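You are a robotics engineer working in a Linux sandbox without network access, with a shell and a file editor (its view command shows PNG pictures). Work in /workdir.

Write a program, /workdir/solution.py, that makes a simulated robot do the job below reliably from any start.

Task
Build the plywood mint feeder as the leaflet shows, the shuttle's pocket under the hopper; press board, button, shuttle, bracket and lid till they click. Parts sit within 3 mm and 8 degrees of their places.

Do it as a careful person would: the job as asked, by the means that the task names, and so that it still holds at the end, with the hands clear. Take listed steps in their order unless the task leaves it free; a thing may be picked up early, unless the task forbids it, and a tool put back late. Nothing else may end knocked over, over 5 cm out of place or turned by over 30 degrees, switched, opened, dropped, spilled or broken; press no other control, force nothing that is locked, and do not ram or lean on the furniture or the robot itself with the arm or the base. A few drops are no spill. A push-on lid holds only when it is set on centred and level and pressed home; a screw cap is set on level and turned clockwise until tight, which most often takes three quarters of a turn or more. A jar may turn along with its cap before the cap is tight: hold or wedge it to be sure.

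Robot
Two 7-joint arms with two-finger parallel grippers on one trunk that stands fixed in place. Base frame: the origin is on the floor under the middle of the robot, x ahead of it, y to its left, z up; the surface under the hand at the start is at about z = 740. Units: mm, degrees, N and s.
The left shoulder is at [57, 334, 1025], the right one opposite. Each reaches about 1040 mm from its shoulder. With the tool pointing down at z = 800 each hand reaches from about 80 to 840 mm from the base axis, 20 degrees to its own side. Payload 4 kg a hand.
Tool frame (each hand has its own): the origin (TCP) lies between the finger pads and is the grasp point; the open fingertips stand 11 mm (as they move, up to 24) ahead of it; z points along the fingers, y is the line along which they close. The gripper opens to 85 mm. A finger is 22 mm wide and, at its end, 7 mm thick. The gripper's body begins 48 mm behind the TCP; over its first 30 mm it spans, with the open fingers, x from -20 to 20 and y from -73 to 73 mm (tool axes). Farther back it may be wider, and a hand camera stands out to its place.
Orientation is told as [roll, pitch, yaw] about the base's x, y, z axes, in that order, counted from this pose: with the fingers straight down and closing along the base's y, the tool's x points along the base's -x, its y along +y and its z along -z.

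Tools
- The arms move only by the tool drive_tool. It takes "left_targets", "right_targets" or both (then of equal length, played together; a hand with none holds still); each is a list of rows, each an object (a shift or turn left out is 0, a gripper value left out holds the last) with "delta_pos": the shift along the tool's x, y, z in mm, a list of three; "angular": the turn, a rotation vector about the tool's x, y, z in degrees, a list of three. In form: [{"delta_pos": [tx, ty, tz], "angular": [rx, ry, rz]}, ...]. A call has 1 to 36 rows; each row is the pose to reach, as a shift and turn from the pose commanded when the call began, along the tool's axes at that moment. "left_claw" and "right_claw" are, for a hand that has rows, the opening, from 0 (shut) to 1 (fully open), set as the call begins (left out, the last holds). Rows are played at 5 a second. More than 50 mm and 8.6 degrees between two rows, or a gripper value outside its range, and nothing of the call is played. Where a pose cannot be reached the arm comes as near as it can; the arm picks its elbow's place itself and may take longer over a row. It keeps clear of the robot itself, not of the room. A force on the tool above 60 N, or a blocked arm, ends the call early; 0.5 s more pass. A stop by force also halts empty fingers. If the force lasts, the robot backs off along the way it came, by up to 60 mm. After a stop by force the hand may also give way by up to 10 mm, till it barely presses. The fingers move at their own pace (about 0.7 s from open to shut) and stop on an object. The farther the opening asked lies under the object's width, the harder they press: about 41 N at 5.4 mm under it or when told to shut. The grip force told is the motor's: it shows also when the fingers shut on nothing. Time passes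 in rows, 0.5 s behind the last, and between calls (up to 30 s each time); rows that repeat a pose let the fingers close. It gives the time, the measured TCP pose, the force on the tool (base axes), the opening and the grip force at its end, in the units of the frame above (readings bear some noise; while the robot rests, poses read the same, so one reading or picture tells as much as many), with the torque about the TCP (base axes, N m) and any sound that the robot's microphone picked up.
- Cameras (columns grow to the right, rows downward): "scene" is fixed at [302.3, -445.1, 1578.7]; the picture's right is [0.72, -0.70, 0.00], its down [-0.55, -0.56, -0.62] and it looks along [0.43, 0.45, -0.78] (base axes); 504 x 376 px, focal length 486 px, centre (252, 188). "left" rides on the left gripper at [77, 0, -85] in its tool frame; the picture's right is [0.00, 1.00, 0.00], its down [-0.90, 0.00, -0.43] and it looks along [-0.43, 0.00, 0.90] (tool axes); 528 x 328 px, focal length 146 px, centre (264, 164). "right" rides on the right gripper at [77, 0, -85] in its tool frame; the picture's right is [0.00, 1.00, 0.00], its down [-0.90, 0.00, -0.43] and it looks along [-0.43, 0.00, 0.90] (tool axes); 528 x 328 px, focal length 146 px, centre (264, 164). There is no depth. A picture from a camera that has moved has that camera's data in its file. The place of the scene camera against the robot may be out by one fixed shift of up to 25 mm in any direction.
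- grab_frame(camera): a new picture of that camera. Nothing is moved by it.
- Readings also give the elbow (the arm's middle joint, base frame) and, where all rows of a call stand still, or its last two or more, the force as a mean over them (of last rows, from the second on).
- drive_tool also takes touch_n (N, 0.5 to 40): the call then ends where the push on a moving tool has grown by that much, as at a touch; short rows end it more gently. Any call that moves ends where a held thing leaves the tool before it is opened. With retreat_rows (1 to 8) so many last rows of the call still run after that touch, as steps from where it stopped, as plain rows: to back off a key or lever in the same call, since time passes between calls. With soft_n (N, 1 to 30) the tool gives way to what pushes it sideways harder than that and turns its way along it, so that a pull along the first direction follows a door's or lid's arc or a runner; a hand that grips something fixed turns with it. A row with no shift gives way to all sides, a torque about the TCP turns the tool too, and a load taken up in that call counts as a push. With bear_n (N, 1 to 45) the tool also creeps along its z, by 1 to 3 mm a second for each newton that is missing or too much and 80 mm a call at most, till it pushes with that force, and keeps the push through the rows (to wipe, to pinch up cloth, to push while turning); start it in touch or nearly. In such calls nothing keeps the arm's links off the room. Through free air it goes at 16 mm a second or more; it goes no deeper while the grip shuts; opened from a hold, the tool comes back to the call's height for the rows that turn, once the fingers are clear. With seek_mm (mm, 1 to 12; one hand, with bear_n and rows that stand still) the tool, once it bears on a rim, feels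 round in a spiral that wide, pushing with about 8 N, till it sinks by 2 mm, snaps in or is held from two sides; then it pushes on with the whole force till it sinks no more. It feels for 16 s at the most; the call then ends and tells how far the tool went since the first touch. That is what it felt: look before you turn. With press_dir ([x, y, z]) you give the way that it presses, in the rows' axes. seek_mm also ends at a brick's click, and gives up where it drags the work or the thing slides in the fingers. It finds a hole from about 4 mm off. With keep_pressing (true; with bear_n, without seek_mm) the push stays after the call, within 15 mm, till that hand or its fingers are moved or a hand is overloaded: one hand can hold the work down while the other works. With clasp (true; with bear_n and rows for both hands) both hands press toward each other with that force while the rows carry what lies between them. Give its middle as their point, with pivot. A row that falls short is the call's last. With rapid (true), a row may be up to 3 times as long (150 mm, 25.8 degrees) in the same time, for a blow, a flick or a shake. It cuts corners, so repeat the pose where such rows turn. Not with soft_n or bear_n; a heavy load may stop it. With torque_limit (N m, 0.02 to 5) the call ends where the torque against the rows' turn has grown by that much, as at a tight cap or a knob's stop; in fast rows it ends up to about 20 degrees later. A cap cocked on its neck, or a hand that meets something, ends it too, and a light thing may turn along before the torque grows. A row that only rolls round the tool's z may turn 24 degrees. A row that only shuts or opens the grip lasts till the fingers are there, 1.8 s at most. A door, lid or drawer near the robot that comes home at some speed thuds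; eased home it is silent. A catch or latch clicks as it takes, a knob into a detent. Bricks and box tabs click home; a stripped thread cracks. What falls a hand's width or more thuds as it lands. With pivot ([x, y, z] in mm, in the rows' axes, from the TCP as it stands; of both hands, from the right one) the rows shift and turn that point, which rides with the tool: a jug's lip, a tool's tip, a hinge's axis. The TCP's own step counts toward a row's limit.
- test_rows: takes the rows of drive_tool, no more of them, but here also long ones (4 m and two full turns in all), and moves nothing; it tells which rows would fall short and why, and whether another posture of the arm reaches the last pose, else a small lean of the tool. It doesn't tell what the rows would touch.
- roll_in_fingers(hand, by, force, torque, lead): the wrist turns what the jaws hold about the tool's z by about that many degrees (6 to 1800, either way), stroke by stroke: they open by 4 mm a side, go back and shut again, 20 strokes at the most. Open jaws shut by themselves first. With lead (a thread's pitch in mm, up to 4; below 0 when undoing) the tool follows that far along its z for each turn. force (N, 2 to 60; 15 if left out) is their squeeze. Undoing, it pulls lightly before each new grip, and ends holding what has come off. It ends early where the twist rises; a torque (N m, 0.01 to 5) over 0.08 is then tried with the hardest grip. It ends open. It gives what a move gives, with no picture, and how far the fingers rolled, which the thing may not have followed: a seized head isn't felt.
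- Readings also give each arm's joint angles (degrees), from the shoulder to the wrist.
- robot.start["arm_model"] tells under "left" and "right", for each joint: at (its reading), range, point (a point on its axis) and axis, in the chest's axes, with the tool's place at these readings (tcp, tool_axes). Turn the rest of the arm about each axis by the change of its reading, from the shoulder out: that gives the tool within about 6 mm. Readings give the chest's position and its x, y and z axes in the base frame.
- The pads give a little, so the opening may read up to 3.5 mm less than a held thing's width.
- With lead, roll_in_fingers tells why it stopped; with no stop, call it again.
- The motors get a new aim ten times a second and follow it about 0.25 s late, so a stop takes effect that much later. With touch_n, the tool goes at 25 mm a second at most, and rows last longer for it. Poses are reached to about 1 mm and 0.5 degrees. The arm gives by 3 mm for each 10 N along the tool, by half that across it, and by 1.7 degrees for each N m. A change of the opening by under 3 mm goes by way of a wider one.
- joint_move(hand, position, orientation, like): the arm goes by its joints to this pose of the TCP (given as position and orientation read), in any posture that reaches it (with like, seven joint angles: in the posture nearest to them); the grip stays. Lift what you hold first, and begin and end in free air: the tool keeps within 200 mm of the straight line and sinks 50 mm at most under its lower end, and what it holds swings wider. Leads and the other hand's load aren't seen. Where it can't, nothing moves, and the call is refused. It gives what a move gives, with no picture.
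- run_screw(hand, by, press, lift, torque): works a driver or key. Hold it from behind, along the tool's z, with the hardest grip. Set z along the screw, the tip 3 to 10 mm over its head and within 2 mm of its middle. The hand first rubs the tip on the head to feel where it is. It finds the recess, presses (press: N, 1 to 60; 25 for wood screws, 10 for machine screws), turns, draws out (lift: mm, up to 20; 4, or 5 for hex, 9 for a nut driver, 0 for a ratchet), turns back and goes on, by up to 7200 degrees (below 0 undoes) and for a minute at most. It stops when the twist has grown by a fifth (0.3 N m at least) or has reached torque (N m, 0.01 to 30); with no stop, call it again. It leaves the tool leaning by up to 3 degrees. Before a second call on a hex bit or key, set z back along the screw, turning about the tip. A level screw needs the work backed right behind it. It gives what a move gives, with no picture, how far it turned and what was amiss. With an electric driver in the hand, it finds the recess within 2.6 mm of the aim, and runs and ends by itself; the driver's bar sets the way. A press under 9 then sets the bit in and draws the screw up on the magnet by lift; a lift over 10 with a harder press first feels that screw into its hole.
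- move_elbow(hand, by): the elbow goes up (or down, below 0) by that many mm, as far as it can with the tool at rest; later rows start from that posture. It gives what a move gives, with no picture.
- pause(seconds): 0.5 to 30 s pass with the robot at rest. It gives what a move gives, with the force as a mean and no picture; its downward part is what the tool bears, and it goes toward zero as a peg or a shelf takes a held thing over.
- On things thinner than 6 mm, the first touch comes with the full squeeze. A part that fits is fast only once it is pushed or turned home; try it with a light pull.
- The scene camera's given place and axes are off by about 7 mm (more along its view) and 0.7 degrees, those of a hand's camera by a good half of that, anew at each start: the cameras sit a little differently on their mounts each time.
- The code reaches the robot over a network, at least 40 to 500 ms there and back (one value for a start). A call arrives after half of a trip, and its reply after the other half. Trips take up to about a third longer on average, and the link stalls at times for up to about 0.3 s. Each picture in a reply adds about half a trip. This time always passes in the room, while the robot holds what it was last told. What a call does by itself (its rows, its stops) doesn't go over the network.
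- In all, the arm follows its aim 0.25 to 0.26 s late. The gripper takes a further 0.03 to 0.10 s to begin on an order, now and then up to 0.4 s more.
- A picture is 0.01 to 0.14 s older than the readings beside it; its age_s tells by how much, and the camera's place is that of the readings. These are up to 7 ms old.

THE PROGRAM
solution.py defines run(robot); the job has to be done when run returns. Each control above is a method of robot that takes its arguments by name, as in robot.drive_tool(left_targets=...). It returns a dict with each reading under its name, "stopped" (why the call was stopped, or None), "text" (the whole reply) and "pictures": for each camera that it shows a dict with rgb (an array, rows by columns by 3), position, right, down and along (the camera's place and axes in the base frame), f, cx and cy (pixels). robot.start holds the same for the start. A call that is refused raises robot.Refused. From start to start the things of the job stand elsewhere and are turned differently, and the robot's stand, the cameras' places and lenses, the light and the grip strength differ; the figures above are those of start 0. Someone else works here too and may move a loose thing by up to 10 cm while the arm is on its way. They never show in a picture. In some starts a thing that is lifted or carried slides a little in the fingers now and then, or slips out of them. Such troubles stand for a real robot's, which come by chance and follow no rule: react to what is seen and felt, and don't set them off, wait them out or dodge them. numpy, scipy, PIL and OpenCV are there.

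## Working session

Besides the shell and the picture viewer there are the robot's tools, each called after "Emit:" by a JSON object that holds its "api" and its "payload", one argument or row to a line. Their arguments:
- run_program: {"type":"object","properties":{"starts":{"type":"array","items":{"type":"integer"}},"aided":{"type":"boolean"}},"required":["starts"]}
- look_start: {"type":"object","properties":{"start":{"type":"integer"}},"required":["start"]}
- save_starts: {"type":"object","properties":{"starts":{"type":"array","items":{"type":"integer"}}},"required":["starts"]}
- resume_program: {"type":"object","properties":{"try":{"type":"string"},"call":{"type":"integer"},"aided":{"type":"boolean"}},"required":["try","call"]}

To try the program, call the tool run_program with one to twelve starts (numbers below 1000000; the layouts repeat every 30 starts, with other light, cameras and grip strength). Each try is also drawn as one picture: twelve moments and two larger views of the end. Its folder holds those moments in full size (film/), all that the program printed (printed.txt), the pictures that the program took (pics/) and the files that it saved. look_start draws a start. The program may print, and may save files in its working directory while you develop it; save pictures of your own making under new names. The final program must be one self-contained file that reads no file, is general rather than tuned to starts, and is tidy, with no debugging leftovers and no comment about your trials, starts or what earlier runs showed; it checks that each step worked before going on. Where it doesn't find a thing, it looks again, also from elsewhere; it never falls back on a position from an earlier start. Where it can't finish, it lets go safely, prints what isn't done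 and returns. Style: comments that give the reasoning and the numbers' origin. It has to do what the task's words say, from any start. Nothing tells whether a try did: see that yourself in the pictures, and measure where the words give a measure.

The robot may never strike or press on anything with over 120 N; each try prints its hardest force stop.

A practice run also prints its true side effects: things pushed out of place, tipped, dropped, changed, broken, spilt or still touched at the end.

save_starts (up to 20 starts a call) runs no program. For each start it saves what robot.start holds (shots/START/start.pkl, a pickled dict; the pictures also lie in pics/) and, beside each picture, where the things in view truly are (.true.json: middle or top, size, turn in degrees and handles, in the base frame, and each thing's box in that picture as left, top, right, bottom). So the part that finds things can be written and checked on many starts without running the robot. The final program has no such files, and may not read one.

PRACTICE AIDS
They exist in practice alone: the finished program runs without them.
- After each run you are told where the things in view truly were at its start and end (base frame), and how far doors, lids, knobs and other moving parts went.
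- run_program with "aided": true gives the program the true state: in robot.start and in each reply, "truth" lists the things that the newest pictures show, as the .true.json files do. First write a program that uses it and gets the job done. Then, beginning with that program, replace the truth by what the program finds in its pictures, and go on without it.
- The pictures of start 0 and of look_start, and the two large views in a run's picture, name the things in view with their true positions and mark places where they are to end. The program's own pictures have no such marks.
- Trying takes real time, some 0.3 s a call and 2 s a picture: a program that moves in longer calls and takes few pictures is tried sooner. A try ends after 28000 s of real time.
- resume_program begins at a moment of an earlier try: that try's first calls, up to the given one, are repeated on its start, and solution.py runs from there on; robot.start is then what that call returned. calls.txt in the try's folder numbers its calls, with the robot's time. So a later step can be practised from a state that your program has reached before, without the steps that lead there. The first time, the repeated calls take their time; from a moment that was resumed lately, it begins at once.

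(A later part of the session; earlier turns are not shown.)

```bash
cd /workdir; cat src/c_vision.py; cat dev/z_debug.py
```

```text
# ---------------------------------------------------------------------------
# Pictures
# ---------------------------------------------------------------------------

# The colours below are measured in pictures that were scaled to give the mat the first of them.
TYPICAL = np.array([(105, 125, 90), (180, 148, 89), (65, 50, 32), (165, 82, 26), (180, 52, 39),
                    (205, 202, 172), (42, 56, 110), (34, 84, 36), (45, 43, 33), (160, 155, 128),
                    (62, 61, 52), (140, 158, 123), (25, 25, 22)], float)  # of a face that looks up

# For each material, in light and in shade: the mean, spread and correlations of colour_features.
COLOUR_CLOUDS = (
    (MAT, (-0.15, -0.29, 4.78), (0.02, 0.03, 0.14), (0.22, 0.09, 0.19)),
    (WOOD, (0.18, -0.46, 4.98), (0.03, 0.04, 0.15), (-0.49, -0.25, 0.31)),
    (WOOD, (0.20, -0.47, 4.44), (0.04, 0.05, 0.19), (-0.44, -0.02, 0.07)),
    (BURNT, (0.21, -0.31, 4.18), (0.04, 0.06, 0.19), (-0.30, -0.09, 0.15)),
    (BURNT, (0.15, -0.41, 3.72), (0.14, 0.19, 0.33), (-0.61, -0.49, 0.27)),
    (ORANGE, (0.63, -0.90, 4.28), (0.10, 0.21, 0.33), (-0.75, -0.69, 0.56)),
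    (RED, (1.03, -0.23, 4.46), (0.19, 0.06, 0.24), (-0.63, -0.62, 0.67)),
    (WHITE, (0.01, -0.16, 5.29), (0.03, 0.03, 0.16), (-0.22, -0.02, 0.20)),
    (BLUE, (-0.20, 0.46, 4.23), (0.12, 0.28, 0.33), (-0.84, 0.60, -0.47)),
    (GREEN, (-0.69, -0.64, 3.79), (0.25, 0.16, 0.42), (0.91, 0.70, 0.75)),
    (BLACK, (0.04, -0.19, 3.97), (0.06, 0.07, 0.50), (-0.08, -0.05, 0.30)),
    (STEEL, (0.03, -0.17, 4.95), (0.05, 0.06, 0.43), (-0.48, -0.15, 0.51)),
    (GREY, (0.02, -0.12, 4.21), (0.03, 0.03, 0.18), (0.06, 0.01, 0.22)),
    (GLASS, (-0.11, -0.22, 4.63), (0.03, 0.04, 0.16), (0.40, 0.12, 0.20)),
)

# Gloss and shade make one material look like another; that counts for so much.
ALIKE = np.eye(HAND + 1, dtype=np.float32)
ALIKE[WOOD, BURNT] = ALIKE[BLACK, BURNT] = ALIKE[BURNT, GREY] = ALIKE[STEEL, GREY] = 0.5
ALIKE[BURNT, WOOD] = ALIKE[BLACK, STEEL] = ALIKE[WHITE, STEEL] = ALIKE[GREY, BLACK] = 0.7
ALIKE[BURNT, BLACK] = ALIKE[BLACK, GREY] = ALIKE[STEEL, WHITE] = 1.0
ALIKE[MAT, GLASS] = ALIKE[GLASS, MAT] = ALIKE[STEEL, BLACK] = 0.3


def colour_features(rgb):
    """Redness, blueness and brightness, as logarithms; the 12 tames the grain of dark pixels."""
    red, green, blue = np.moveaxis(np.log(rgb + 12.0), -1, 0)
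    return np.stack([red - green, blue - green, (red + green + blue) / 3], -1)


def material_shares(rgb):
    """For each colour, how likely each material is."""
    features = colour_features(rgb).reshape(-1, 3).astype(np.float32)
    odds = np.zeros((HAND + 1, len(features)), np.float32)
    for material, mean, spread, (a, b, c) in COLOUR_CLOUDS:
        cloud = np.outer(spread, spread) * [[1, a, b], [a, 1, c], [b, c, 1]]
        root = np.linalg.cholesky(np.linalg.inv(cloud)).astype(np.float32)
        far = (((features - np.float32(mean)) @ root) ** 2).sum(1)
        odds[material] += np.prod(np.diag(root)) * (1 + far / 8) ** -5.5  # Student's t, 8 degrees
    odds /= odds.sum(0) + 0.1  # the rest is for colours that nothing of the kit has
    return (ALIKE @ odds).reshape(len(ALIKE), *rgb.shape[:-1])


class Lens:
    """What is learnt about one hand's camera: the error of its mount and its colour of the mat."""

    def __init__(self):
        self.error = np.eye(4)
        self.mat = None


def picture_pose(picture):
    pose = shift(*picture["position"])
    u, _, v = np.linalg.svd(np.c_[picture["right"], picture["down"], picture["along"]])
    pose[:3, :3] = u @ v
    return pose


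class View:
    """One picture of a hand's camera, in colours that are evened out by those of the mat."""

    def __init__(self, picture, lens, tool, opening, load=()):
        """`load` has the corners of a held thing that is only in the way, in the tool's frame."""
        self.lens, self.tool, self.stated = lens, tool, picture_pose(picture)
        self.blinds = [solid.corners for solid in hand_shape(round(np.clip(opening, 0, 85))).solids] + list(load)
        self.focal, self.middle = picture["f"], np.array([picture["cx"], picture["cy"]]) - 0.5
        rgb = np.asarray(picture["rgb"], np.float32)
        self.size = np.array(rgb.shape[1::-1])
        self.rgb = rgb * np.float32(TYPICAL[MAT] / self.mat_colour(rgb))
        self.claims = {}

    def mat_colour(self, rgb):
        """The first picture is taken from high up, where the mat fills the middle of the view."""
        rows, columns = rgb.shape[:2]
        if self.lens.mat is None:
            middle = rgb[rows // 5:rows // 2, columns // 4:-columns // 4]
            self.lens.mat = np.median(middle.reshape(-1, 3), 0)
        sample = rgb[::4, ::4].reshape(-1, 3)
        off = np.abs(colour_features(sample) - colour_features(self.lens.mat))
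        mat = sample[(off < (0.07, 0.1, 0.5)).all(1)]
        return np.median(mat, 0) if len(mat) > len(sample) // 20 else self.lens.mat

    @property
    def pose(self):
        return self.stated @ self.lens.error

    def project(self, points):
        """Pixels; what lies behind the camera comes out far outside the picture."""
        local = apply(inv(self.pose), points)
        pixels = local[..., :2] / np.maximum(local[..., 2:], 1) * self.focal + self.middle
        return np.where(local[..., 2:] > 1, pixels, -1e4)

    def rays(self, pixels):
        local = np.c_[(pixels - self.middle) / self.focal, np.ones(len(pixels))]
        return unit(local) @ self.pose[:3, :3].T

    def cast(self, scene, pixels):
        return cast(scene, self.pose[:3, 3], self.rays(pixels))

    def scale(self, point):
        """Pixels for each mm at that point."""
        return self.focal / max(apply(inv(self.pose), point)[2], 20)

    def sample(self, image, pixels):
        pixels = np.float32(pixels)
        return cv2.remap(image, pixels[..., 0], pixels[..., 1], cv2.INTER_LINEAR)

    def render(self, scene):
        """Material and list index of what each pixel should show, in blocks of 2 x 2 pixels."""
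        grid = np.stack(np.meshgrid(*[np.arange(0.5, n, 2) for n in self.size]), -1)
        _, _, material, owner = self.cast(scene, grid.reshape(-1, 2))
        return [cv2.resize(np.int16(image).reshape(grid.shape[:2]), tuple(self.size),
                           interpolation=cv2.INTER_NEAREST) for image in (material, owner)]

    def clear(self):
        """1 where the camera's own hand is not in the way. The links are only roughly known."""
        mask = np.ones(self.size[::-1], np.uint8)
        for index, corners in enumerate(self.blinds):
            pixels = self.project(apply(self.tool, corners))
            if pixels.min() > -1e4:
                outline = cv2.convexHull(np.int32(np.round(pixels)))
                cv2.fillConvexPoly(mask, outline, 0)
                cv2.polylines(mask, [outline], True, 0, 3 if index < 4 else 9)
        mask[:4] = mask[-4:] = mask[:, :4] = mask[:, -4:] = 0
        return mask

    def shows(self, points):
        pixels = np.clip(np.round(self.project(points)), 0, self.size - 1).astype(int)
        return self.clear[pixels[..., 1], pixels[..., 0]] > 0

    def shares(self):
        return material_shares(self.rgb)

    def unclaimed(self, things):
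        """1 where the picture shows something else than the hand and these things."""
        mask = self.clear.copy()
        for thing in things:
            key = (thing.kind.name, thing.pose.tobytes())
            if key not in self.claims:
                material, owner = self.render([thing.body])
                agrees = np.take_along_axis(self.shares, material[None], 0)[0] > 0.4
                claim = (owner == 0) & (agrees | (thing.kind is LEAFLET))  # it pictures every part
                self.claims[key] = cv2.dilate(np.uint8(claim), np.ones((3, 3), np.uint8)) > 0
            mask[self.claims[key]] = 0
        return np.float32(mask)

    def expected_edges(self, shape, pose, others, spacing):
        """Points along the shape's edges that should show, each with the direction across the edge
        in the picture and the step in colour that is expected there."""
        edges, eye = shape.edges, apply(inv(pose), self.pose[:3, 3])
        facing = np.einsum("ij,ikj->ki", eye - edges[:, :2].mean(1), edges[:, 2:]) > 0
        sharp = (edges[:, 2] * edges[:, 3]).sum(1) < SMOOTH
        ends = apply(pose, edges[(facing[0] != facing[1]) | (sharp & facing[0]), :2])
        ends = ends[apply(inv(self.pose), ends)[..., 2].min(1) > 5]
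        along = np.diff(self.project(ends), axis=1)[:, 0]
        lengths = np.minimum(np.linalg.norm(along, axis=1), 600) + 1e-6
        marks = np.arange(spacing / 2, lengths.sum(), spacing)
        which = np.searchsorted(np.cumsum(lengths), marks)
        back = (np.cumsum(lengths)[which] - marks) / lengths[which]
        points = ends[which, 1] + back[:, None] * (ends[which, 0] - ends[which, 1])
        keep = self.shows(points)
        points, across = points[keep], unit(along[which][keep])[:, ::-1] * (-1, 1)
        # An edge counts if it is in front, and is the strongest within 1.5 pixels.
        beside = self.project(points) + np.array([-1.5, -0.2, 0.2, 1.5])[:, None, None] * across
        far, normal, material, owner = self.cast([(shape, pose), *others], beside.reshape(-1, 2))
        far, material, owner = far.reshape(4, -1), material.reshape(4, -1), owner.reshape(4, -1)
        normal = normal.reshape(4, -1, 3)
        same = (material[1:] == material[:-1]) & ((normal[1:] * normal[:-1]).sum(2) > SMOOTH)
        steps = np.diff(TYPICAL[material] * (0.65 + 0.35 * np.clip(normal[..., 2:], 0, 1)), axis=0)
        size = np.linalg.norm(steps, axis=2) * ~same
        distance = np.linalg.norm(points - self.pose[:3, 3], axis=1)
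        own = np.where(owner[1:3] == 0, far[1:3], np.inf).min(0)
        keep = (np.abs(own - distance) < 2.5 + distance / self.focal) & (far[1:3].min(0) > own - 2) \
            & (size[1] > 14) & (same[::2] | (size[::2] + 20 < 0.9 * size[1])).all(0)
        return points[keep], across[keep], steps[1, keep]

    def edges(self, shape, pose, others, reach):
        """The expected edge points with how far off, in pixels, and how clear each is in the picture."""
        spacing = np.clip(self.scale(apply(pose, shape.centre)) * shape.radius / 25, 1, 4)
        points, across, step = self.expected_edges(shape, pose, others, spacing)
        if not len(points):
            return points, across, np.zeros(0), np.zeros(0)
        places = np.arange(-reach - 1.5, reach + 1.51, 0.5)
        lines = self.project(points)[:, None] + places[:, None] * across[:, None]
        along = across[:, None, ::-1] * (1, -1)
        profile = sum(self.sample(self.rgb, lines + side * along) for side in (-0.7, 0, 0.7)) / 3
        rise, places = profile[:, 4:] - profile[:, :-4], places[2:-2]
        size = np.linalg.norm(rise, axis=2)
        peak = (size[:, 1:-1] >= size[:, :-2]) & (size[:, 1:-1] > size[:, 2:])
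        fitting = (rise * unit(step)[:, None]).sum(2)[:, 1:-1] > 0.3 * size[:, 1:-1]
        # A step much stronger than the expected one is no better a match for that.
        strength = np.minimum(size[:, 1:-1] / np.clip(0.4 * np.linalg.norm(step, axis=1), 16, 45)[:, None], 1.5)
        merit = peak * fitting * strength * np.exp(-0.8 * (places[1:-1] / reach) ** 2)
        rows, best = np.arange(len(points)), merit.argmax(1)
        before, at, after = (size[rows, best + k] for k in range(3))
        off = places[best + 1] + 0.25 * np.clip((before - after) / np.minimum(before - 2 * at + after, -1e-6), -1, 1)
        clarity = np.clip(1.5 * (peak * fitting * strength)[rows, best] - 0.3, 0, 1)
        return points, across, off, clarity


SMOOTH = 0.68  # faces that differ by under 47 degrees show no edge between them


def edge_equations(view, shape, pose, others, reach, axes):
    """Least squares for one view. The unknowns are the shift and turn of the shape about its centre,
    along `axes`, and those of the camera on its mount."""
    points, across, off, clarity = view.edges(shape, pose, others, reach)
    local = apply(inv(view.pose), points)
    # How a pixel moves across its edge as the point moves in the camera's frame.
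    rate = np.c_[across, -(across * local[:, :2]).sum(1) / local[:, 2]] * view.focal / local[:, 2:]
    moved, lever = rate @ view.pose[:3, :3].T @ axes, (points - apply(pose, shape.centre)) @ axes
    slope = np.c_[moved, np.radians(np.cross(lever, moved)), -rate, -np.radians(np.cross(local, rate))]
    # Neighbouring points share their errors: a view is worth 60 points of 0.3 pixels at most.
    weight = clarity / (1 + (off / max(0.4, reach / 3)) ** 2) / 0.3 ** 2 * 60 / (60 + len(off))
    return slope.T @ (slope * weight[:, None]), slope.T @ (weight * off)


def nudged(shape, pose, change, axes):
    frame = shift(*apply(pose, shape.centre))
    frame[:3, :3] = axes
    return frame @ twist(change) @ inv(frame) @ pose


def fit(shape, pose, views, doubt, others=(), reaches=(6, 4, 3, 2, 2), axes=np.eye(3)):
    """Moves the pose till the shape's edges lie on those in the views.

    `doubt` is how far the given pose may be out, in shifts along and turns about `axes`. Each
    round looks for the edges within its reach, in pixels.
    """
    trust, change = np.maximum(doubt, 1e-3) ** -2.0, np.zeros(6)
    for reach in reaches:
        system, pull, now = np.diag(trust), -trust * change, nudged(shape, pose, change, axes)
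        for view in views:
            matrix, vector = edge_equations(view, shape, now, others, reach, axes)
            system, pull = system + matrix[:6, :6], pull + vector[:6]
        change += np.linalg.solve(system, pull)
    return nudged(shape, pose, change, axes)


def calibrate(things, doubts, views, reaches):
    """Fits the things and the mounts of the cameras together. A mount may be out by some 5 mm and
    0.4 degrees; that shows because the views look at the same things from many sides."""
    lenses = list(dict.fromkeys(view.lens for view in views))
    trust = np.maximum(np.concatenate([*doubts, *[(5, 5, 5, 0.4, 0.4, 0.4)] * len(lenses)]), 1e-3) ** -2.0
    firsts, count = [thing.pose for thing in things], len(things)
    change = np.array([np.zeros(6)] * count + [np.r_[each.error[:3, 3], rotvec(each.error)] for each in lenses])
    for reach in reaches:
        system, pull = np.diag(trust), -trust * change.ravel()
        for (k, thing), view in itertools.product(enumerate(things), views):
            others = [other.body for other in things if other is not thing]
            matrix, vector = edge_equations(view, *thing.body, others, reach, np.eye(3))
            rows = np.r_[6 * k + np.arange(6), 6 * (count + lenses.index(view.lens)) + np.arange(6)]
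            system[np.ix_(rows, rows)] += matrix
            pull[rows] += vector
        change += np.linalg.solve(system, pull).reshape(-1, 6)
        for thing, first, six in zip(things, firsts, change):
            thing.pose = nudged(thing.kind.shape, first, six, np.eye(3))
        for lens, six in zip(lenses, change[count:]):
            lens.error = twist(six)


def pixels_round(view, shape, pose, margin):
    """Some 50 by 50 clear pixels in the box round the shape, widened by that share, and the area of each."""
    corners = view.project(apply(pose, shape.corners))
    spare = margin * np.ptp(np.clip(corners, 0, view.size), axis=0).max()
    low, high = (np.int32(np.clip(end, 0, view.size - 1)) for end in (corners.min(0) - spare, corners.max(0) + spare))
    step = max(1, int((high - low).max() + 1) // 50)
    pixels = np.mgrid[low[0]:high[0] + 1:step, low[1]:high[1] + 1:step].reshape(2, -1).T
    return pixels[view.clear[pixels[:, 1], pixels[:, 0]] > 0], step ** 2


def match(shape, pose, views, others=()):
    """How well the views bear the pose out, from 0 to 1: by the edges found in their places and by
    the colours between them."""
    found = count = alike = area = 0.0
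    for view in views:
        _, _, off, clarity = view.edges(shape, pose, others, 2)
        found, count = found + (clarity * np.exp(-off ** 2)).sum(), count + len(off)
        pixels, each = pixels_round(view, shape, pose, 0)
        _, _, material, owner = view.cast([(shape, pose), *others], pixels)
        own = owner == 0
        shares = material_shares(view.rgb[pixels[own, 1], pixels[own, 0]])
        alike += shares[material[own], np.arange(own.sum())].sum() * each
        area += own.sum() * each
    return found / (count + 5), alike / (area + 5)


def coverage(shape, pose, colour, views, others):
    """The share that the shape accounts for of what has its colour round it and is nothing else."""
    own = stray = 0.0
    for view in views:
        pixels, each = pixels_round(view, shape, pose, 0.5)
        _, _, material, owner = view.cast([(shape, pose), *others], pixels)
        shares = view.shares[:, pixels[:, 1], pixels[:, 0]]
        beyond = np.maximum(0, shares[colour] - shares[material, np.arange(len(pixels))])
        own, stray = own + shares[colour, owner == 0].sum() * each, stray + beyond[owner != 0].sum() * each
    return (own + 1) / (own + stray + 1)


# ---- debug helpers (development builds only) ----
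import pickle as _pickle, atexit as _atexit
np.set_printoptions(precision=1, suppress=True, linewidth=220)
_D = dict(n=0, clock=0.0, calls=0, log=open("log.txt", "w"), job=None)
def dbg(text):
    print(f"[{_D['clock']:.0f}/{_D['calls']}] {text}", file=_D["log"], flush=True)
def dbg_start(job):
    _D["job"] = job
def dbg_extra(reply):
    if not reply: return ""
    known = ("clock", "left", "right", "chest", "text", "pictures", "truth", "arm_model")
    more = {k: v for k, v in reply.items() if not k.startswith(known) and v}
    lines = [l for l in reply["text"].split("\n") if not l.startswith(known) and not l.startswith(tuple(more))]
    return f"{more} {lines or ''}" if more or lines else ""
def dbg_call(control, reply):
    _D["calls"] += 1; _D["reply"] = reply
    if "left_finger_force" in reply: _D["ff"] = {s: reply[s + "_finger_force"] for s in ("left", "right")}
    _D["clock"] = reply.get("clock", _D["clock"])
    if control != "drive_tool" and reply.get("heard"): dbg(f"    {control} heard {reply['heard']}")
    if reply.get("truth"): _D["truth"] = reply["truth"]
def dbg_reply(arm, reply, options, aim):
    miss = gap(arm.pose, aim)
    if "bear_n" not in options and (miss[0] > 7.5 or miss[1] > 2):
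        dbg(f"    miss {arm.side} {(arm.pose - aim)[:3, 3]} {miss[1]:.1f} {options}")
    if "bear_n" not in options and dbg_extra(reply):
        dbg(f"    reply {arm.side} {options} F {arm.force} {dbg_extra(reply)}")
def dbg_view(job, view, tag, scene, others):
    _D["n"] += 1
    im = cv2.resize(np.clip(view.rgb[:, :, ::-1], 0, 255).astype("u1"), None, fx=2, fy=2, interpolation=cv2.INTER_CUBIC).copy()
    for i, (sh, T) in enumerate(scene):
        P, a, off, cl = view.edges(sh, T, scene[:i] + scene[i + 1:] + list(others), 2)
        for p, o, c in zip(view.project(P), off, cl):
            cv2.circle(im, tuple(((p + .5) * 2).astype(int)), 0, (255, 255, 0) if c * np.exp(-o * o) > .4 else (255, 0, 255), -1)
    cv2.putText(im, f"{_D['n']} {tag} t={_D['clock']:.0f}", (270, 20), 0, 0.6, (0, 255, 255), 1)
    cv2.imwrite(f"v{_D['n']:03d}_{tag}.jpg", im, [1, 92])
    _pickle.dump(dict(rgb=np.float16(view.rgb), stated=view.stated, error=view.lens.error, tool=view.tool, focal=view.focal, middle=view.middle,
                      opening=[round(a.opening) for a in job.arms if a.lens is view.lens][0],
                      things=[(t.kind.name, t.pose, t.seat) for t in job.things if t.kind.name != 'hand'], truth=_D.get('truth'), poses=[T for _, T in scene],
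                      lenses=[(a.lens.error, a.lens.mat) for a in job.arms]), open(f"v{_D['n']:03d}_{tag}.pkl", "wb"))
    _D["log"].write(f"(v{_D['n']})")
def dbg_restore(robot, path):
    d = _pickle.load(open(path, "rb"))
    robot.start["pictures"] = {s: robot.grab_frame(camera=s)["pictures"][s] for s in ("left", "right")}
    job = Job(robot)
    kinds = {k.name: k for k in (*SEARCH_ORDER, LEAFLET)}
    for name, pose, seat in d["things"]:
        t = next(t for t in job.kit if t.kind.name == name and t.lost); t.pose, t.seat, t.lost = pose, seat, False
        if t.kind is BASE: job.base = t
    job.area = (MAP_X > 285) & (MAP_X < 1010) & (np.abs(MAP_Y) < 600)
    for arm, (error, mat) in zip(job.arms, d.get("lenses", [(d["error"], None)] * 2)):
        arm.lens.error, arm.lens.mat = error, mat
    return job
def dbg_truth(job, side, names):
    for t in job.robot.grab_frame(camera=side).get("truth", []):
        if any(n in t["name"] for n in names): print("   ", {k: v for k, v in t.items() if k not in ("box", "size")})
_NAMES = {'feeder base': BASE, 'micro servo': SERVO, 'catch cup': CUP, 'feeder wall': WALL, 'feeder deck': DECK, 'hopper tube': TUBE, 'feeder controller board': BOARD,
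          'feed button': BUTTON, 'mint shuttle': SHUTTLE, 'hopper bracket': BRACKET, 'hopper lid': LID}
def dbg_off(kind, pose, axes=np.eye(3)):
    """truth minus belief"""
    ts = [t for t in _D.get("truth") or [] if _NAMES.get(t["name"]) is kind]
    if not ts or pose is None: return ""
    c = apply(pose, kind.shape.centre); t = min(ts, key=lambda t: np.linalg.norm(t["centre"] - c))
    dy = wrap((t["yaw"] - heading(pose)) * kind.folds) / max(kind.folds, 1)
    return f"<T {(t['centre'] - c) @ axes} y{dy:.0f} t{t['tilt']}/{lean(pose):.0f}>"
def dbg_last(): return _D.get("reply")
def dbg_grip(job, arm, view, tag, options, chosen):
    shape, first = arm.held.kind.shape, options[0][0]
    text = " | ".join(f"{'*' if o is chosen else ''}{o[1]:.2f} {apply(o[0], shape.centre) - apply(first, shape.centre)} {rotvec(o[0] @ inv(first))}" for o in options[1:])
    dbg(f"  grip {tag} {arm.held.kind.name} o {arm.opening} f {_D.get('ff', {}).get(arm.side)} {options[0][1]:.2f} | {text} {dbg_off(arm.held.kind, view.tool @ arm.grip, view.tool[:3, :3])}")
    dbg_view(job, view, tag, [(shape, view.tool @ first)], bodies(job.others(arm.held)))
def dbg_final(job):
    truth = {}
    for cam in ("left", "right", "scene"):
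        for t in job.arms[0].robot.grab_frame(camera=cam).get("truth", []): truth[t["name"], tuple(t["centre"])] = t
    _D["truth"] = list(truth.values())
    dbg("FINAL base " + dbg_off(BASE, job.base.pose))
    for step in job.steps:
        dbg(f"FINAL {step.kind.name} {step.part is not None} {dbg_off(step.kind, job.base.pose @ step.seat, job.base.pose[:3, :3])}")
_DROP = 0.0
if _DROP:
    _travel = Arm.travel
    def _travel_and_drop(self, target, things, opening=None):
        """practice only: opens the fingers somewhere on the way, once for each part at most"""
        rng = _D.setdefault("rng", np.random.default_rng(int(abs(self.robot.start["left_position"][0]) * 10) + _SEED))
        if self.held and self.held.kind is not BASE and self.held not in _D.setdefault("tested", set()):
            _D["tested"].add(self.held)
            poses = self.route(self.pose, target, [t for t in things if t is not self.held], self.load)
            if poses and rng.random() < _DROP:
                near = [k for k in range(1, len(poses) - 1) if np.linalg.norm((poses[k][:3, 3] - _D['job'].base.middle)[:2]) < 110]
                k = int(rng.choice(near)) if near and _SEED % 2 == 0 else int(rng.integers(1, len(poses) - 1))
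                self.follow(poses[:k], 30)
                dbg(f"PRACTICE DROP {self.held.kind.name} at {k}/{len(poses)} {apply(inv(_D['job'].base.pose), self.held.middle)}")
                self.follow(poses[k:k + 3], 30, opening=self.width + 10)
        return _travel(self, target, things, opening)
    Arm.travel = _travel_and_drop
```

```bash
cd /workdir; ls -d runs/024*; sed -n 128,165p runs/024_start11/log.txt | cut -c1-260
```

```text
runs/024_start10
runs/024_start11
runs/024_start12
runs/024_start13
runs/024_start17
runs/024_start19
runs/024_start4
runs/024_start6
[804/334]   5 N: [-0.6 -0.6  0.6] [-0.2 -0.1  0.1] F [ 0.3 -1.1  4.5] o 58.1 
[812/340]   base 0.79 shift [-0.1  0.2] turn -0.02 <T [-0.2  0.4 -0.5] y-0 t0/0>
[812/340]   seated deck 0.87 misfit 0.23 [-0.1 -0.3  0.6] [-0.3 -0.2 -0. ] <T [-0.   0.1 -0.6] y-0 t0/0> <T [ 0.1  0.3 -0. ] y-0 t0/0>
(v74)(v75)[822/343] confirm shuttle [0.68] moved [1.1 0.8] False <T [1.2 0.8 0.2] y0 t0/0>
(v76)[827/346] take shuttle right tilt 15/15 pinch 0.0 w 15 cost 1.1 off [0.  0.1 0.6]
[828/348]   grip taken shuttle o 14.7 f 30.2 0.13 | 0.26 [-0.1 -1.2  0. ] [ 0.  -1.3 -1.4] <T [ 1.2  1.7 -0.2] y0 t0/0>
(v77)[832/349] PRACTICE DROP shuttle at 11/26 [-18.  100.6 107.3]
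[833/350] TROUBLE the part left the fingers
[852/358] find again shuttle 0.80 (array([456.9,  20. , 760.6]), -82, 25) <T [ 1.6  0.1 -1.1] y-1 t25/25>
(v78)(v79)(v80)[893/367]   base 0.85 shift [-0.1  0.4] turn 0.05 <T [-0.1 -0.  -0.5] y-0 t0/0>
(v81)(v82)(v83)[893/367]   inspect board 0.67 misfit 0.28 showing 661 <T [-0.4  0.   0.5] y-0 t0/0>
[893/367]   inspect button 0.61 misfit 0.14 showing 335 <T [ 0.8 -0.3  1.7] y0 t0/1>
[893/367]   inspect cup 0.37 misfit 0.69 showing 62 <T [1.2 1.7 1.1] y0 t0/2>
[893/367]   inspect servo 0.48 misfit 0.31 showing 54 <T [0.8 0.2 1.1] y-1 t0/1>
[893/367]   inspect wall 0.75 misfit 0.68 showing 97 <T [-0.9  1.4  0.6] y1 t0/2>
[893/367]   inspect wall 0.67 misfit 0.37 showing 101 <T [-0.4  0.7  0.9] y-1 t0/2>
[893/367]   inspect deck 0.81 misfit 0.19 showing 441 <T [ 0.1 -0.5 -0.3] y-0 t0/1>
[942/373] confirm shuttle [0.74, 0.64] moved [1.3 2.3] False <T [ 1.4 -0.4 -0.6] y1 t25/26>
(v84)[950/377] take shuttle right tilt 1/27 pinch 4.8 w 67 cost 6.1 off [-0.4 -1.3  0.8]
[951/379]   grip taken shuttle o 67.2 f 29.7 0.48 | 0.57 [ 0.3  0.4 -0. ] [ 0.4  0.2 -0.8] <T [ 0.6 -0.4 -0.5] y1 t26/26>
(v85)[958/382]   grip hover shuttle o 67.2 f 29.3 0.70 | 0.70 [ 0.  -0.  -0.1] [0. 0. 0.] | 0.71 [ 0.8 -0.  -1. ] [0.  1.2 0. ] <T [ 0.7 -0.7  0.1] y1 t1/0>
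(v86)[964/384] set down shuttle lean 0 off [0.2 0.1 3. ] force [-2.4 -0.8  4. ]
[967/387] confirm shuttle [0.65, 0.55] moved [1.1 1.2] False <T [ 0.5 -0.1  0.2] y-0 t0/0>
(v87)[979/391] confirm shuttle [0.58, 0.46] moved [1.  0.9] False <T [0.3 1.1 0.2] y1 t0/0>
(v88)[984/394] take shuttle right tilt 15/15 pinch 0.0 w 15 cost 1.2 off [-0.2 -0.4  0.2]
[986/396]   grip taken shuttle o 14.6 f 30.2 0.33 | 0.44 [ 0.6 -0.1  0. ] [-0.5 -1.   0.8] <T [ 0.9  1.3 -0.1] y1 t0/0>
(v89)[995/400]   grip hover shuttle o 14.6 f 29.5 0.32 | 0.29 [-0.  -0.  -0.4] [-0.  0.  0.] | 0.43 [-2.9  0.   2.5] [-0.   1.7  0. ] <T [ 1.6  0.4 -0.3] y1 t0/0>
(v90)[995/400]   base 0.79 shift [-0.  -0.7] turn -0.08 <T [-0.1  0.7 -0.5] y-0 t0/0>
[1005/407]   settled: [-0.4 -0.   9.1] [-0.1  0.2  0.1] F [ 1.9  1.2 20.9] o 14.6 
[1009/408]   5 N: [1.8 2.  9.5] [ 0.5 -0.2  0.1] F [-0.4  0.5  5.8] o 14.6 
[1012/411]   grip hover shuttle o 14.6 f 30.0 0.35 | 0.31 [-0.  -0.  -0.4] [-0.  0.  0.] | 0.46 [-3.1  0.   2.7] [-0.   1.4  0. ] <T [ 0.7  0.7 -0.6] y1 t0/0>
(v91)[1012/411]   base 0.74 shift [0.2 0.1] turn 0.02 <T [-0.3 -0.4 -0.5] y-0 t0/0>
[1022/418]   settled: [-0.5 -0.1  9. ] [-0.1 -0.   0.1] F [ 1.   0.8 21.4] o 14.6 
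[1026/419]   5 N: [1.8 1.9 9.8] [ 0.4 -0.4  0.1] F [1.2 0.  5.1] o 14.6 
[1029/422]   grip hover shuttle o 14.6 f 29.8 0.27 | 0.21 [-0.  -0.  -2.2] [-0.  0.  0.] | *0.43 [-3.2  0.   2.6] [-0.   1.4  0. ] <T [ 1.7  0.4 -0.7] y1 t0/0>
(v92)[1029/422]   base 0.74 shift [-0.2  0.1] turn -0.08 <T [-0.1 -0.5 -0.5] y-0 t0/0>
[1031/423]   settled: [2.2 0.1 7.5] [0.  0.2 0. ] F [0.2 0.4 1. ] o 14.6 
[1035/424]   5 N: [ 1.4 -0.4  7.3] [-0.3  0.3  0.1] F [ 0.4 -0.8  5.7] o 14.6 
```

```bash
cd /workdir; cat dev/zoom.py | head -40; python3 dev/zoom.py 3 420 130 024_start11:shuttle:81 82 83 84 85 90 2>&1 | tail -3
```

```text
exec(open('/workdir/dev/lib.py').read())
# zoom.py cols size radius_mm run:view[:x,y,z] ... crops round the fitted pose (or a point), with its edges
cols,size,rad=int(sys.argv[1]),int(sys.argv[2]),float(sys.argv[3]); ims=[]; run=None
for a in sys.argv[4:]:
    p=a.split(':')
    if len(p)>1: run,name,n=p
    else: n=p[0]
    v=load_view(run,int(n)); kind=KINDS[name]
    ts=[t for t in v.truth or [] if NAMES.get(t['name']) is kind]
    pose=v.poses[0] if v.poses else None
    c=apply(pose,kind.shape.centre) if pose is not None else np.array(ts[0]['centre'])
    px=v.project(c); h=int(np.clip(v.scale(c)*rad,16,160)); s=size/(2*h)
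    M=np.float32([[s,0,size/2-s*px[0]],[0,s,size/2-s*px[1]]])
    im=cv2.warpAffine(np.clip(v.rgb[:,:,::-1],0,255).astype('u1'),M,(size,size),flags=cv2.INTER_CUBIC)
    if pose is not None:
        P,a_,off,cl=v.edges(kind.shape,pose,bodies([t for t in v.things if t.kind is not kind or t.seat is not None]),2)
        for q,o,k in zip(v.project(P),off,cl): cv2.circle(im,tuple((q*s+M[:,2]).astype(int)),1,(255,255,0) if k*np.exp(-o*o)>.4 else (255,0,255),-1)
    cv2.putText(im,f"{run[4:]} {n}",(3,14),0,.5,(0,255,255),1); ims.append(im)
cv2.imwrite('/tmp/a.png',grid(ims,cols))
```

View /tmp/a.png

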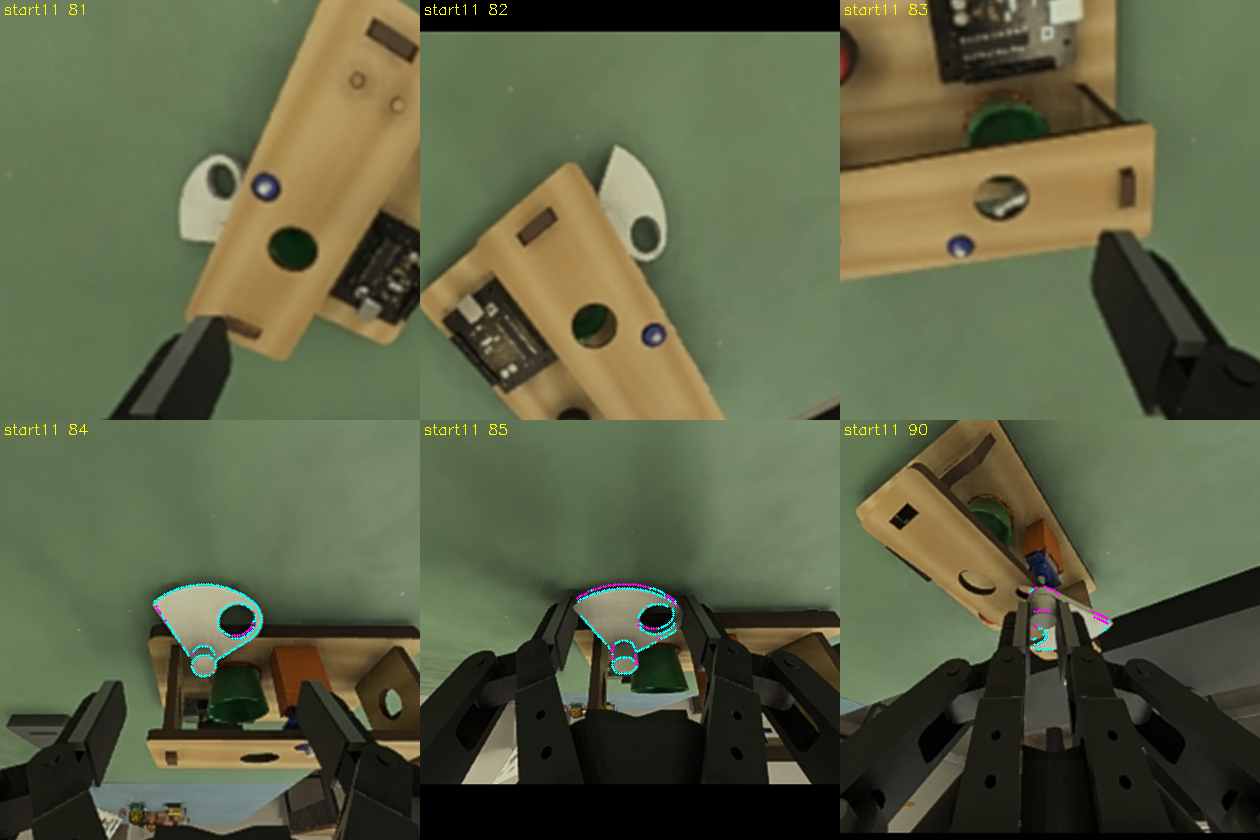

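```bash
cd /workdir; grep -n "PRACTICE DROP wall" runs/024_start10/log.txt | head; awk '/PRACTICE DROP wall/{c++} c>=1' runs/024_start10/log.txt | grep -v "inspect \|settled\|grip " | head -48 | cut -c1-220; sed -n 100,231p src/a_geom.py
```

```text
70:(v31)[341/170] PRACTICE DROP wall at 10/15 [ 69.4 -23.6  98.5]
(v31)[341/170] PRACTICE DROP wall at 10/15 [ 69.4 -23.6  98.5]
[342/171] TROUBLE the part left the fingers
[363/180] find again wall 0.17 (array([695.5, 192.8, 744.5]), 94, 9) <T [-220.  -141.8  -23. ] y48 t87/9>
(v32)(v33)(v34)[453/209] find again wall 0.07 (array([ 663.2, -338.7,  741.3]), 27, 4) <T [-155.5  277.8    2.8] y-87 t0/4>
(v35)(v36)(v37)[505/217] find again wall 0.09 (array([ 680.1, -365.8,  820.9]), 11, 139) <T [-160.6  279.6   -8.4] y-71 t0/139>
(v38)(v39)(v40)[505/217] TROUBLE the wall was not found
[556/225] find again wall 0.19 (array([703.9, 176.5, 837.3]), 88, 166) <T [-234.5 -137.   -39.4] y54 t87/166>
(v41)(v42)(v43)[645/254] find again wall 0.06 (array([ 661.3, -338.4,  742. ]), 8, 7) <T [-152.9  270.8    2.3] y-68 t0/7>
(v44)(v45)(v46)[697/262] find again wall 0.74 (array([ 685.3, -354. ,  756.3]), 91, 89) <T [-182.7  329.5   26.3] y29 t0/89>
(v47)(v48)(v49)[749/271]   base 0.81 shift [-0.1 -0.3] turn -0.02 <T [ 0.3  0.6 -0.5] y-0 t0/0>
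[779/276] confirm wall [0.42, 0.28] moved [1.3 2.5] False <T [-183.2  330.6   26.3] y-70 t0/90>
(v53)[784/278] take wall right tilt 134/44 pinch 4.3 w 59 cost 6.2 off [0.8 0.5 0.1]
(v55)[798/285] set down wall lean 90 off [0.3 0.4 2.9] force [ 0.4 -0.4  4. ]
[800/288] confirm wall [0.2, 0.06] moved [1.9 4.8] False <T [ 69.8 297.8  39.9] y-32 t0/88>
(v56)[813/291] confirm wall [0.25, 0.13] moved [3.5 4.4] False <T [ 68.8 298.7  39.9] y43 t0/86>
(v57)[817/293] take wall right tilt 75/15 pinch 1.5 w 58 cost 2.4 off [ 0.4 -0.3 -0.2]
(v59)[830/300] set down wall lean 90 off [-0.3 -1.4  0. ] force [ 0.4 -0.7  3.5]
[833/303] confirm wall [0.25, 0.11] moved [3.3 5. ] False <T [ 28.1 298.7  39.9] y-6 t0/86>
(v60)[837/305] confirm wall [0.29, 0.18] moved [7.1 3.2] False <T [ 23.5 301.7  40.1] y-21 t0/87>
(v61)[841/307] take wall right tilt 45/45 pinch 1.5 w 58 cost 3.6 off [ 0.  -0.1 -0.4]
(v62)[852/312]     miss right [-1.8 -1.3 10.9] 0.7 {}
[852/312]     reply right {} F [-1.  -0.1  0.7] {'stopped': 'stopped in row 10 (right hand): the held thing left the tool; the commanded pose is now the measured one', 'stopped in row 10 (right hand)': 'the held thing le
[852/312] TROUBLE the part left the fingers
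[876/322] find again wall 0.16 (array([376.4, 100.7, 743.1]), -57, 89) <T [116.4   4.3  14.4] y47 t90/89>
(v63)(v64)(v65)[967/351] find again wall 0.15 (array([376.4, 100.6, 743.2]), -48, 89) <T [116.3   4.4  14.3] y38 t90/89>
(v66)(v67)(v68)[1016/358] find again wall 0.16 (array([376.5, 100.7, 743.3]), -50, 89) <T [116.3   4.3  14.3] y40 t90/89>
(v69)(v70)(v71)[1016/358] TROUBLE the wall was not found
[1066/365] find again wall 0.17 (array([376.6, 100.9, 743.2]), 161, 91) <T [116.5   4.3  15.3] y9 t90/91>
(v72)(v73)(v74)[1156/394] find again wall 0.16 (array([376.6, 100.6, 743.3]), -163, 90) <T [116.3   4.5  14.9] y-27 t90/90>
(v75)(v76)(v77)[1204/401] find again wall 0.17 (array([376.6, 100.8, 743.2]), -153, 90) <T [116.3   4.3  14.8] y-37 t90/90>
(v78)(v79)(v80)[1204/401] TROUBLE the wall was not found
[1254/408] find again wall 0.16 (array([376.4, 100.8, 743.3]), 179, 90) <T [116.4   4.3  14.8] y-9 t90/90>
(v81)(v82)(v83)[1344/437] find again wall 0.15 (array([376.4, 100.6, 743.3]), -76, 90) <T [116.4   4.5  14.5] y66 t90/90>
(v84)(v85)(v86)[1393/444] find again wall 0.16 (array([376.5, 100.6, 743.1]), -45, 89) <T [116.3   4.5  14.3] y35 t90/89>
(v87)(v88)(v89)[1393/444] TROUBLE the wall was not found
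[1443/451] find again wall 0.16 (array([376.3, 100.8, 743. ]), -98, 89) <T [116.5   4.3  14.6] y88 t90/89>
(v90)(v91)(v92)[1532/480] find again wall 0.15 (array([360.2,  54.1, 743.4]), -83, 90) <T [122.7  -3.1  14.8] y73 t90/90>
(v93)(v94)(v95)[1581/487] find again wall 0.16 (array([376.6, 100.6, 743.3]), -12, 90) <T [116.2   4.5  14.4] y2 t90/90>
(v96)(v97)(v98)[1581/487] TROUBLE the wall was not found
[1631/494] find again wall 0.15 (array([376.5, 100.5, 743.7]), -67, 89) <T [116.2   4.5  14. ] y57 t90/89>
(v99)(v100)(v101)[1721/523] find again wall 0.15 (array([376.5, 100.4, 743.7]), -70, 89) <T [116.2   4.6  13.8] y60 t90/89>
(v102)(v103)(v104)[1770/530] find again wall 0.16 (array([370.7, 109.3, 743.6]), 137, 89) <T [122.1  -4.2  14. ] y33 t90/89>
(v105)(v106)(v107)[1809/533] FINAL base <T [41.3 29.6 -0.5] y2 t0/0>
[1809/533] FINAL board True <T [  5.8 -51.6  -0. ] y2 t0/0>
[1809/533] FINAL button True <T [  5.7 -48.9   1.5] y0 t0/0>
[1809/533] FINAL cup True <T [  3.6 -50.3  -0. ] y0 t0/0>
[1809/533] FINAL servo True <T [  3.6 -50.5   1. ] y2 t0/0>
[1809/533] FINAL wall True <T [  3.5 -52.3  -0. ] y2 t0/0>


def circle(radius, x=0.0, y=0.0, corners=24):
    """A polygon with the circle's mean radius."""
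    angles = 2 * np.pi * np.arange(corners) / corners
    radius = radius * (1 + (np.pi / corners) ** 2 / 3)
    return np.c_[x + radius * np.cos(angles), y + radius * np.sin(angles)]


def rectangle(length, width, x=0.0, y=0.0, radius=0.0):
    points = []
    for k, (sx, sy) in enumerate(((1, 1), (-1, 1), (-1, -1), (1, -1))):
        for angle in np.radians(90 * k + np.linspace(0, 90, 5)) if radius else [0.0]:
            points.append((x + sx * (length / 2 - radius) + radius * np.cos(angle),
                           y + sy * (width / 2 - radius) + radius * np.sin(angle)))
    return np.array(points)


class Solid:
    """A convex outline (anticlockwise) drawn from z0 to z1, where it may have become another."""

    def __init__(self, outline, z0, z1, material=MAT, upper=None, side=None, holes=(), pose=None):
        pose = np.eye(4) if pose is None else pose
        count = len(outline)
        low = apply(pose, np.c_[outline, np.full(count, z0)])
        high = apply(pose, np.c_[outline if upper is None else upper, np.full(count, z1)])
        low_next, high_next = np.roll(low, -1, 0), np.roll(high, -1, 0)
        sides = unit(np.cross(low_next - low + high_next - high, high - low))
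        top = np.tile(pose[:3, 2], (count, 1))
        self.normals = np.r_[sides, -top[:1], top[:1]]
        self.offsets = (self.normals * np.r_[low, low[:1], high[:1]]).sum(1)
        self.side = material if side is None else side
        self.materials = np.r_[np.full(count, self.side), material, material]
        self.corners = np.r_[low, high]
        self.centre = self.corners.mean(0)
        self.radius = np.linalg.norm(self.corners - self.centre, axis=1).max()
        self.holes = holes
        # An edge is its two ends and the normals of the two faces that meet in it.
        self.edges = np.concatenate([np.stack([low, low_next, sides, -top], 1),
                                     np.stack([high, high_next, sides, top], 1),
                                     np.stack([low, high, sides, np.roll(sides, 1, 0)], 1)])
        for hole in holes:
            edges = hole.edges.copy()
            edges[:, 2] *= -1
            edges[2 * len(edges) // 3:, 3] *= -1
            self.edges = np.r_[self.edges, edges]

    def span(self, origin, rays):
        """Where the rays enter and leave the convex body, and through which faces."""
        rate = rays @ self.normals.T
        rate[np.abs(rate) < 1e-9] = 1e-9
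        reach = (self.offsets - self.normals @ origin) / rate
        entry, leave = np.where(rate < 0, reach, -1e9), np.where(rate > 0, reach, 1e9)
        face_in, face_out, rows = entry.argmax(1), leave.argmin(1), np.arange(len(rays))
        return entry[rows, face_in], leave[rows, face_out], face_in, face_out

    def cast(self, origin, rays):
        near, far, face, _ = self.span(origin, rays)
        normal, material = self.normals[face], self.materials[face]
        for hole in self.holes:
            hole_near, hole_far, _, face = hole.span(origin, rays)
            through = (hole_near <= near + 1e-3) & (hole_far > near)
            near = np.where(through, hole_far + 1e-3, near)
            normal[through], material[through] = -hole.normals[face[through]], self.side
        return np.where((near < far) & (near > 0), near, np.inf), normal, material

    def depth_of(self, points):
        """How far the points lie outside (below 0: inside); holes count as filled."""
        return (points @ self.normals.T - self.offsets).max(1)

    def buries(self, points):
        """Which points lie over 2 mm deep in the material."""
        return np.all([self.depth_of(points) < -2] + [hole.depth_of(points) > 2 for hole in self.holes], axis=0)


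class Shape:
    def __init__(self, *solids):
        self.solids = solids
        self.edges = np.concatenate([s.edges for s in solids])
        self.corners = np.concatenate([s.corners for s in solids])
        self.low, self.high = self.corners.min(0), self.corners.max(0)
        self.centre = (self.low + self.high) / 2
        self.radius = np.linalg.norm(self.corners - self.centre, axis=1).max()

    def depth_of(self, points):
        return np.min([solid.depth_of(points) for solid in self.solids], axis=0)

    def surface(self, spacing):
        """Points on the surface; `spacing` tells how far apart, for a solid of a given radius."""
        points = [self.corners]
        for solid in self.solids:
            step = spacing(solid.radius)
            for a, b, c in solid.corners[ConvexHull(solid.corners).simplices]:
                count = int(max(np.linalg.norm(b - a), np.linalg.norm(c - a)) / step * 2) + 2
                s, t = np.mgrid[0:1:count * 1j, 0:1:count * 1j].reshape(2, -1, 1)
                face = (a + s * (b - a) + t * (c - a))[(s + t <= 1.001).ravel()]
                points.append(face[np.unique(np.round(face / step), axis=0, return_index=True)[1]])
        points = np.concatenate(points)
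        return points[np.unique(np.round(points / (0.75 * spacing(0))), axis=0, return_index=True)[1]]

    def skin(self):
        """Points close enough that nothing 6 mm thick passes between them."""
        return self.surface(lambda radius: 4.0 if radius < 30 else 6.0 if radius < 50 else 8.0)

    def fine_skin(self):
        return self.surface(lambda _: 2.0)


def cast(scene, origin, rays):
    """First hits of unit rays in a list of (shape, pose): distance, normal, material, list index."""
    distance, normal = np.full(len(rays), np.inf), np.tile(UP, (len(rays), 1))
    material, owner = np.full(len(rays), MAT), np.full(len(rays), -1)

    def aimed_at(body, start, directions):
        towards = body.centre - start
        return towards @ towards - np.maximum(directions @ towards, 0) ** 2 <= body.radius ** 2

    for index, (shape, pose) in enumerate(scene):
        start, local = apply(inv(pose), origin), rays @ pose[:3, :3]
        if not aimed_at(shape, start, local).any():
            continue
        for solid in shape.solids:
            rows = np.flatnonzero(aimed_at(solid, start, local))
            if len(rows):
                far, faces, stuff = solid.cast(start, local[rows])
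                first = far < distance[rows]
                rows = rows[first]
                distance[rows], normal[rows] = far[first], faces[first] @ pose[:3, :3].T
                material[rows], owner[rows] = stuff[first], index
    return distance, normal, material, owner
```

```bash
cd /workdir; python3 dev/zoom.py 4 330 130 024_start10:wall:32 33 34 47 48 49 53 54 56 57 61 63 2>&1 | tail -3; grep -n "found\|FINAL" runs/024_start10/log.txt | cut -c1-120 | tr '\n' ';' | cut -c1-1500
```

```text
1:[78/39] found base 0.31;2:[78/39] found deck 0.81;3:[78/39] found wall 0.57;4:[78/39] found wall 0.50;5:[78/39] found rack 0.71;6:[78/39] found board 0.56;7:[78/39] found deck stand 0.00;8:[78/39] found cup 0.74;9:[78/39] found tube 0.67;10:[78/39] found shuttle 0.74;11:[78/39] found bracket 0.57;12:[78/39] found button 0.58;13:[78/39] found lid 0.81;14:[78/39] found servo 0.63;15:[78/39] found bracket pad 0.56;75:(v38)(v39)(v40)[505/217] TROUBLE the wall was not found;106:(v69)(v70)(v71)[1016/358] TROUBLE the wall was not found;110:(v78)(v79)(v80)[1204/401] TROUBLE the wall was not found;114:(v87)(v88)(v89)[1393/444] TROUBLE the wall was not found;118:(v96)(v97)(v98)[1581/487] TROUBLE the wall was not found;122:(v105)(v106)(v107)[1809/533] FINAL base <T [41.3 29.6 -0.5] y2 t0/0>;123:[1809/533] FINAL board True <T [  5.8 -51.6  -0. ] y2 t0/0>;124:[1809/533] FINAL button True <T [  5.7 -48.9   1.5] y0 t0/0>;125:[1809/533] FINAL cup True <T [  3.6 -50.3  -0. ] y0 t0/0>;126:[1809/533] FINAL servo True <T [  3.6 -50.5   1. ] y2 t0/0>;127:[1809/533] FINAL wall True <T [  3.5 -52.3  -0. ] y2 t0/0>;128:[1809/533] FINAL wall False <T [-37.4 -74.2 -25. ] y50 t90/0>;129:[1809/533] FINAL deck False <T [ 44.   24.5 -73. ] y-175 t0/0>;130:[1809/533] FINAL shuttle False <T [-347.    35.5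  -79.4] y-114 t0/0>;131:[1809/533] FINAL bracket False <T [-328.2 -127.   -81.5] y163 t8/0>;132:[1809/533] FINAL tube False <T [-233.5   62.8  -88. ] y0 t0/0>;133:[1809/533] FINAL lid False <T [  11.  -2
```

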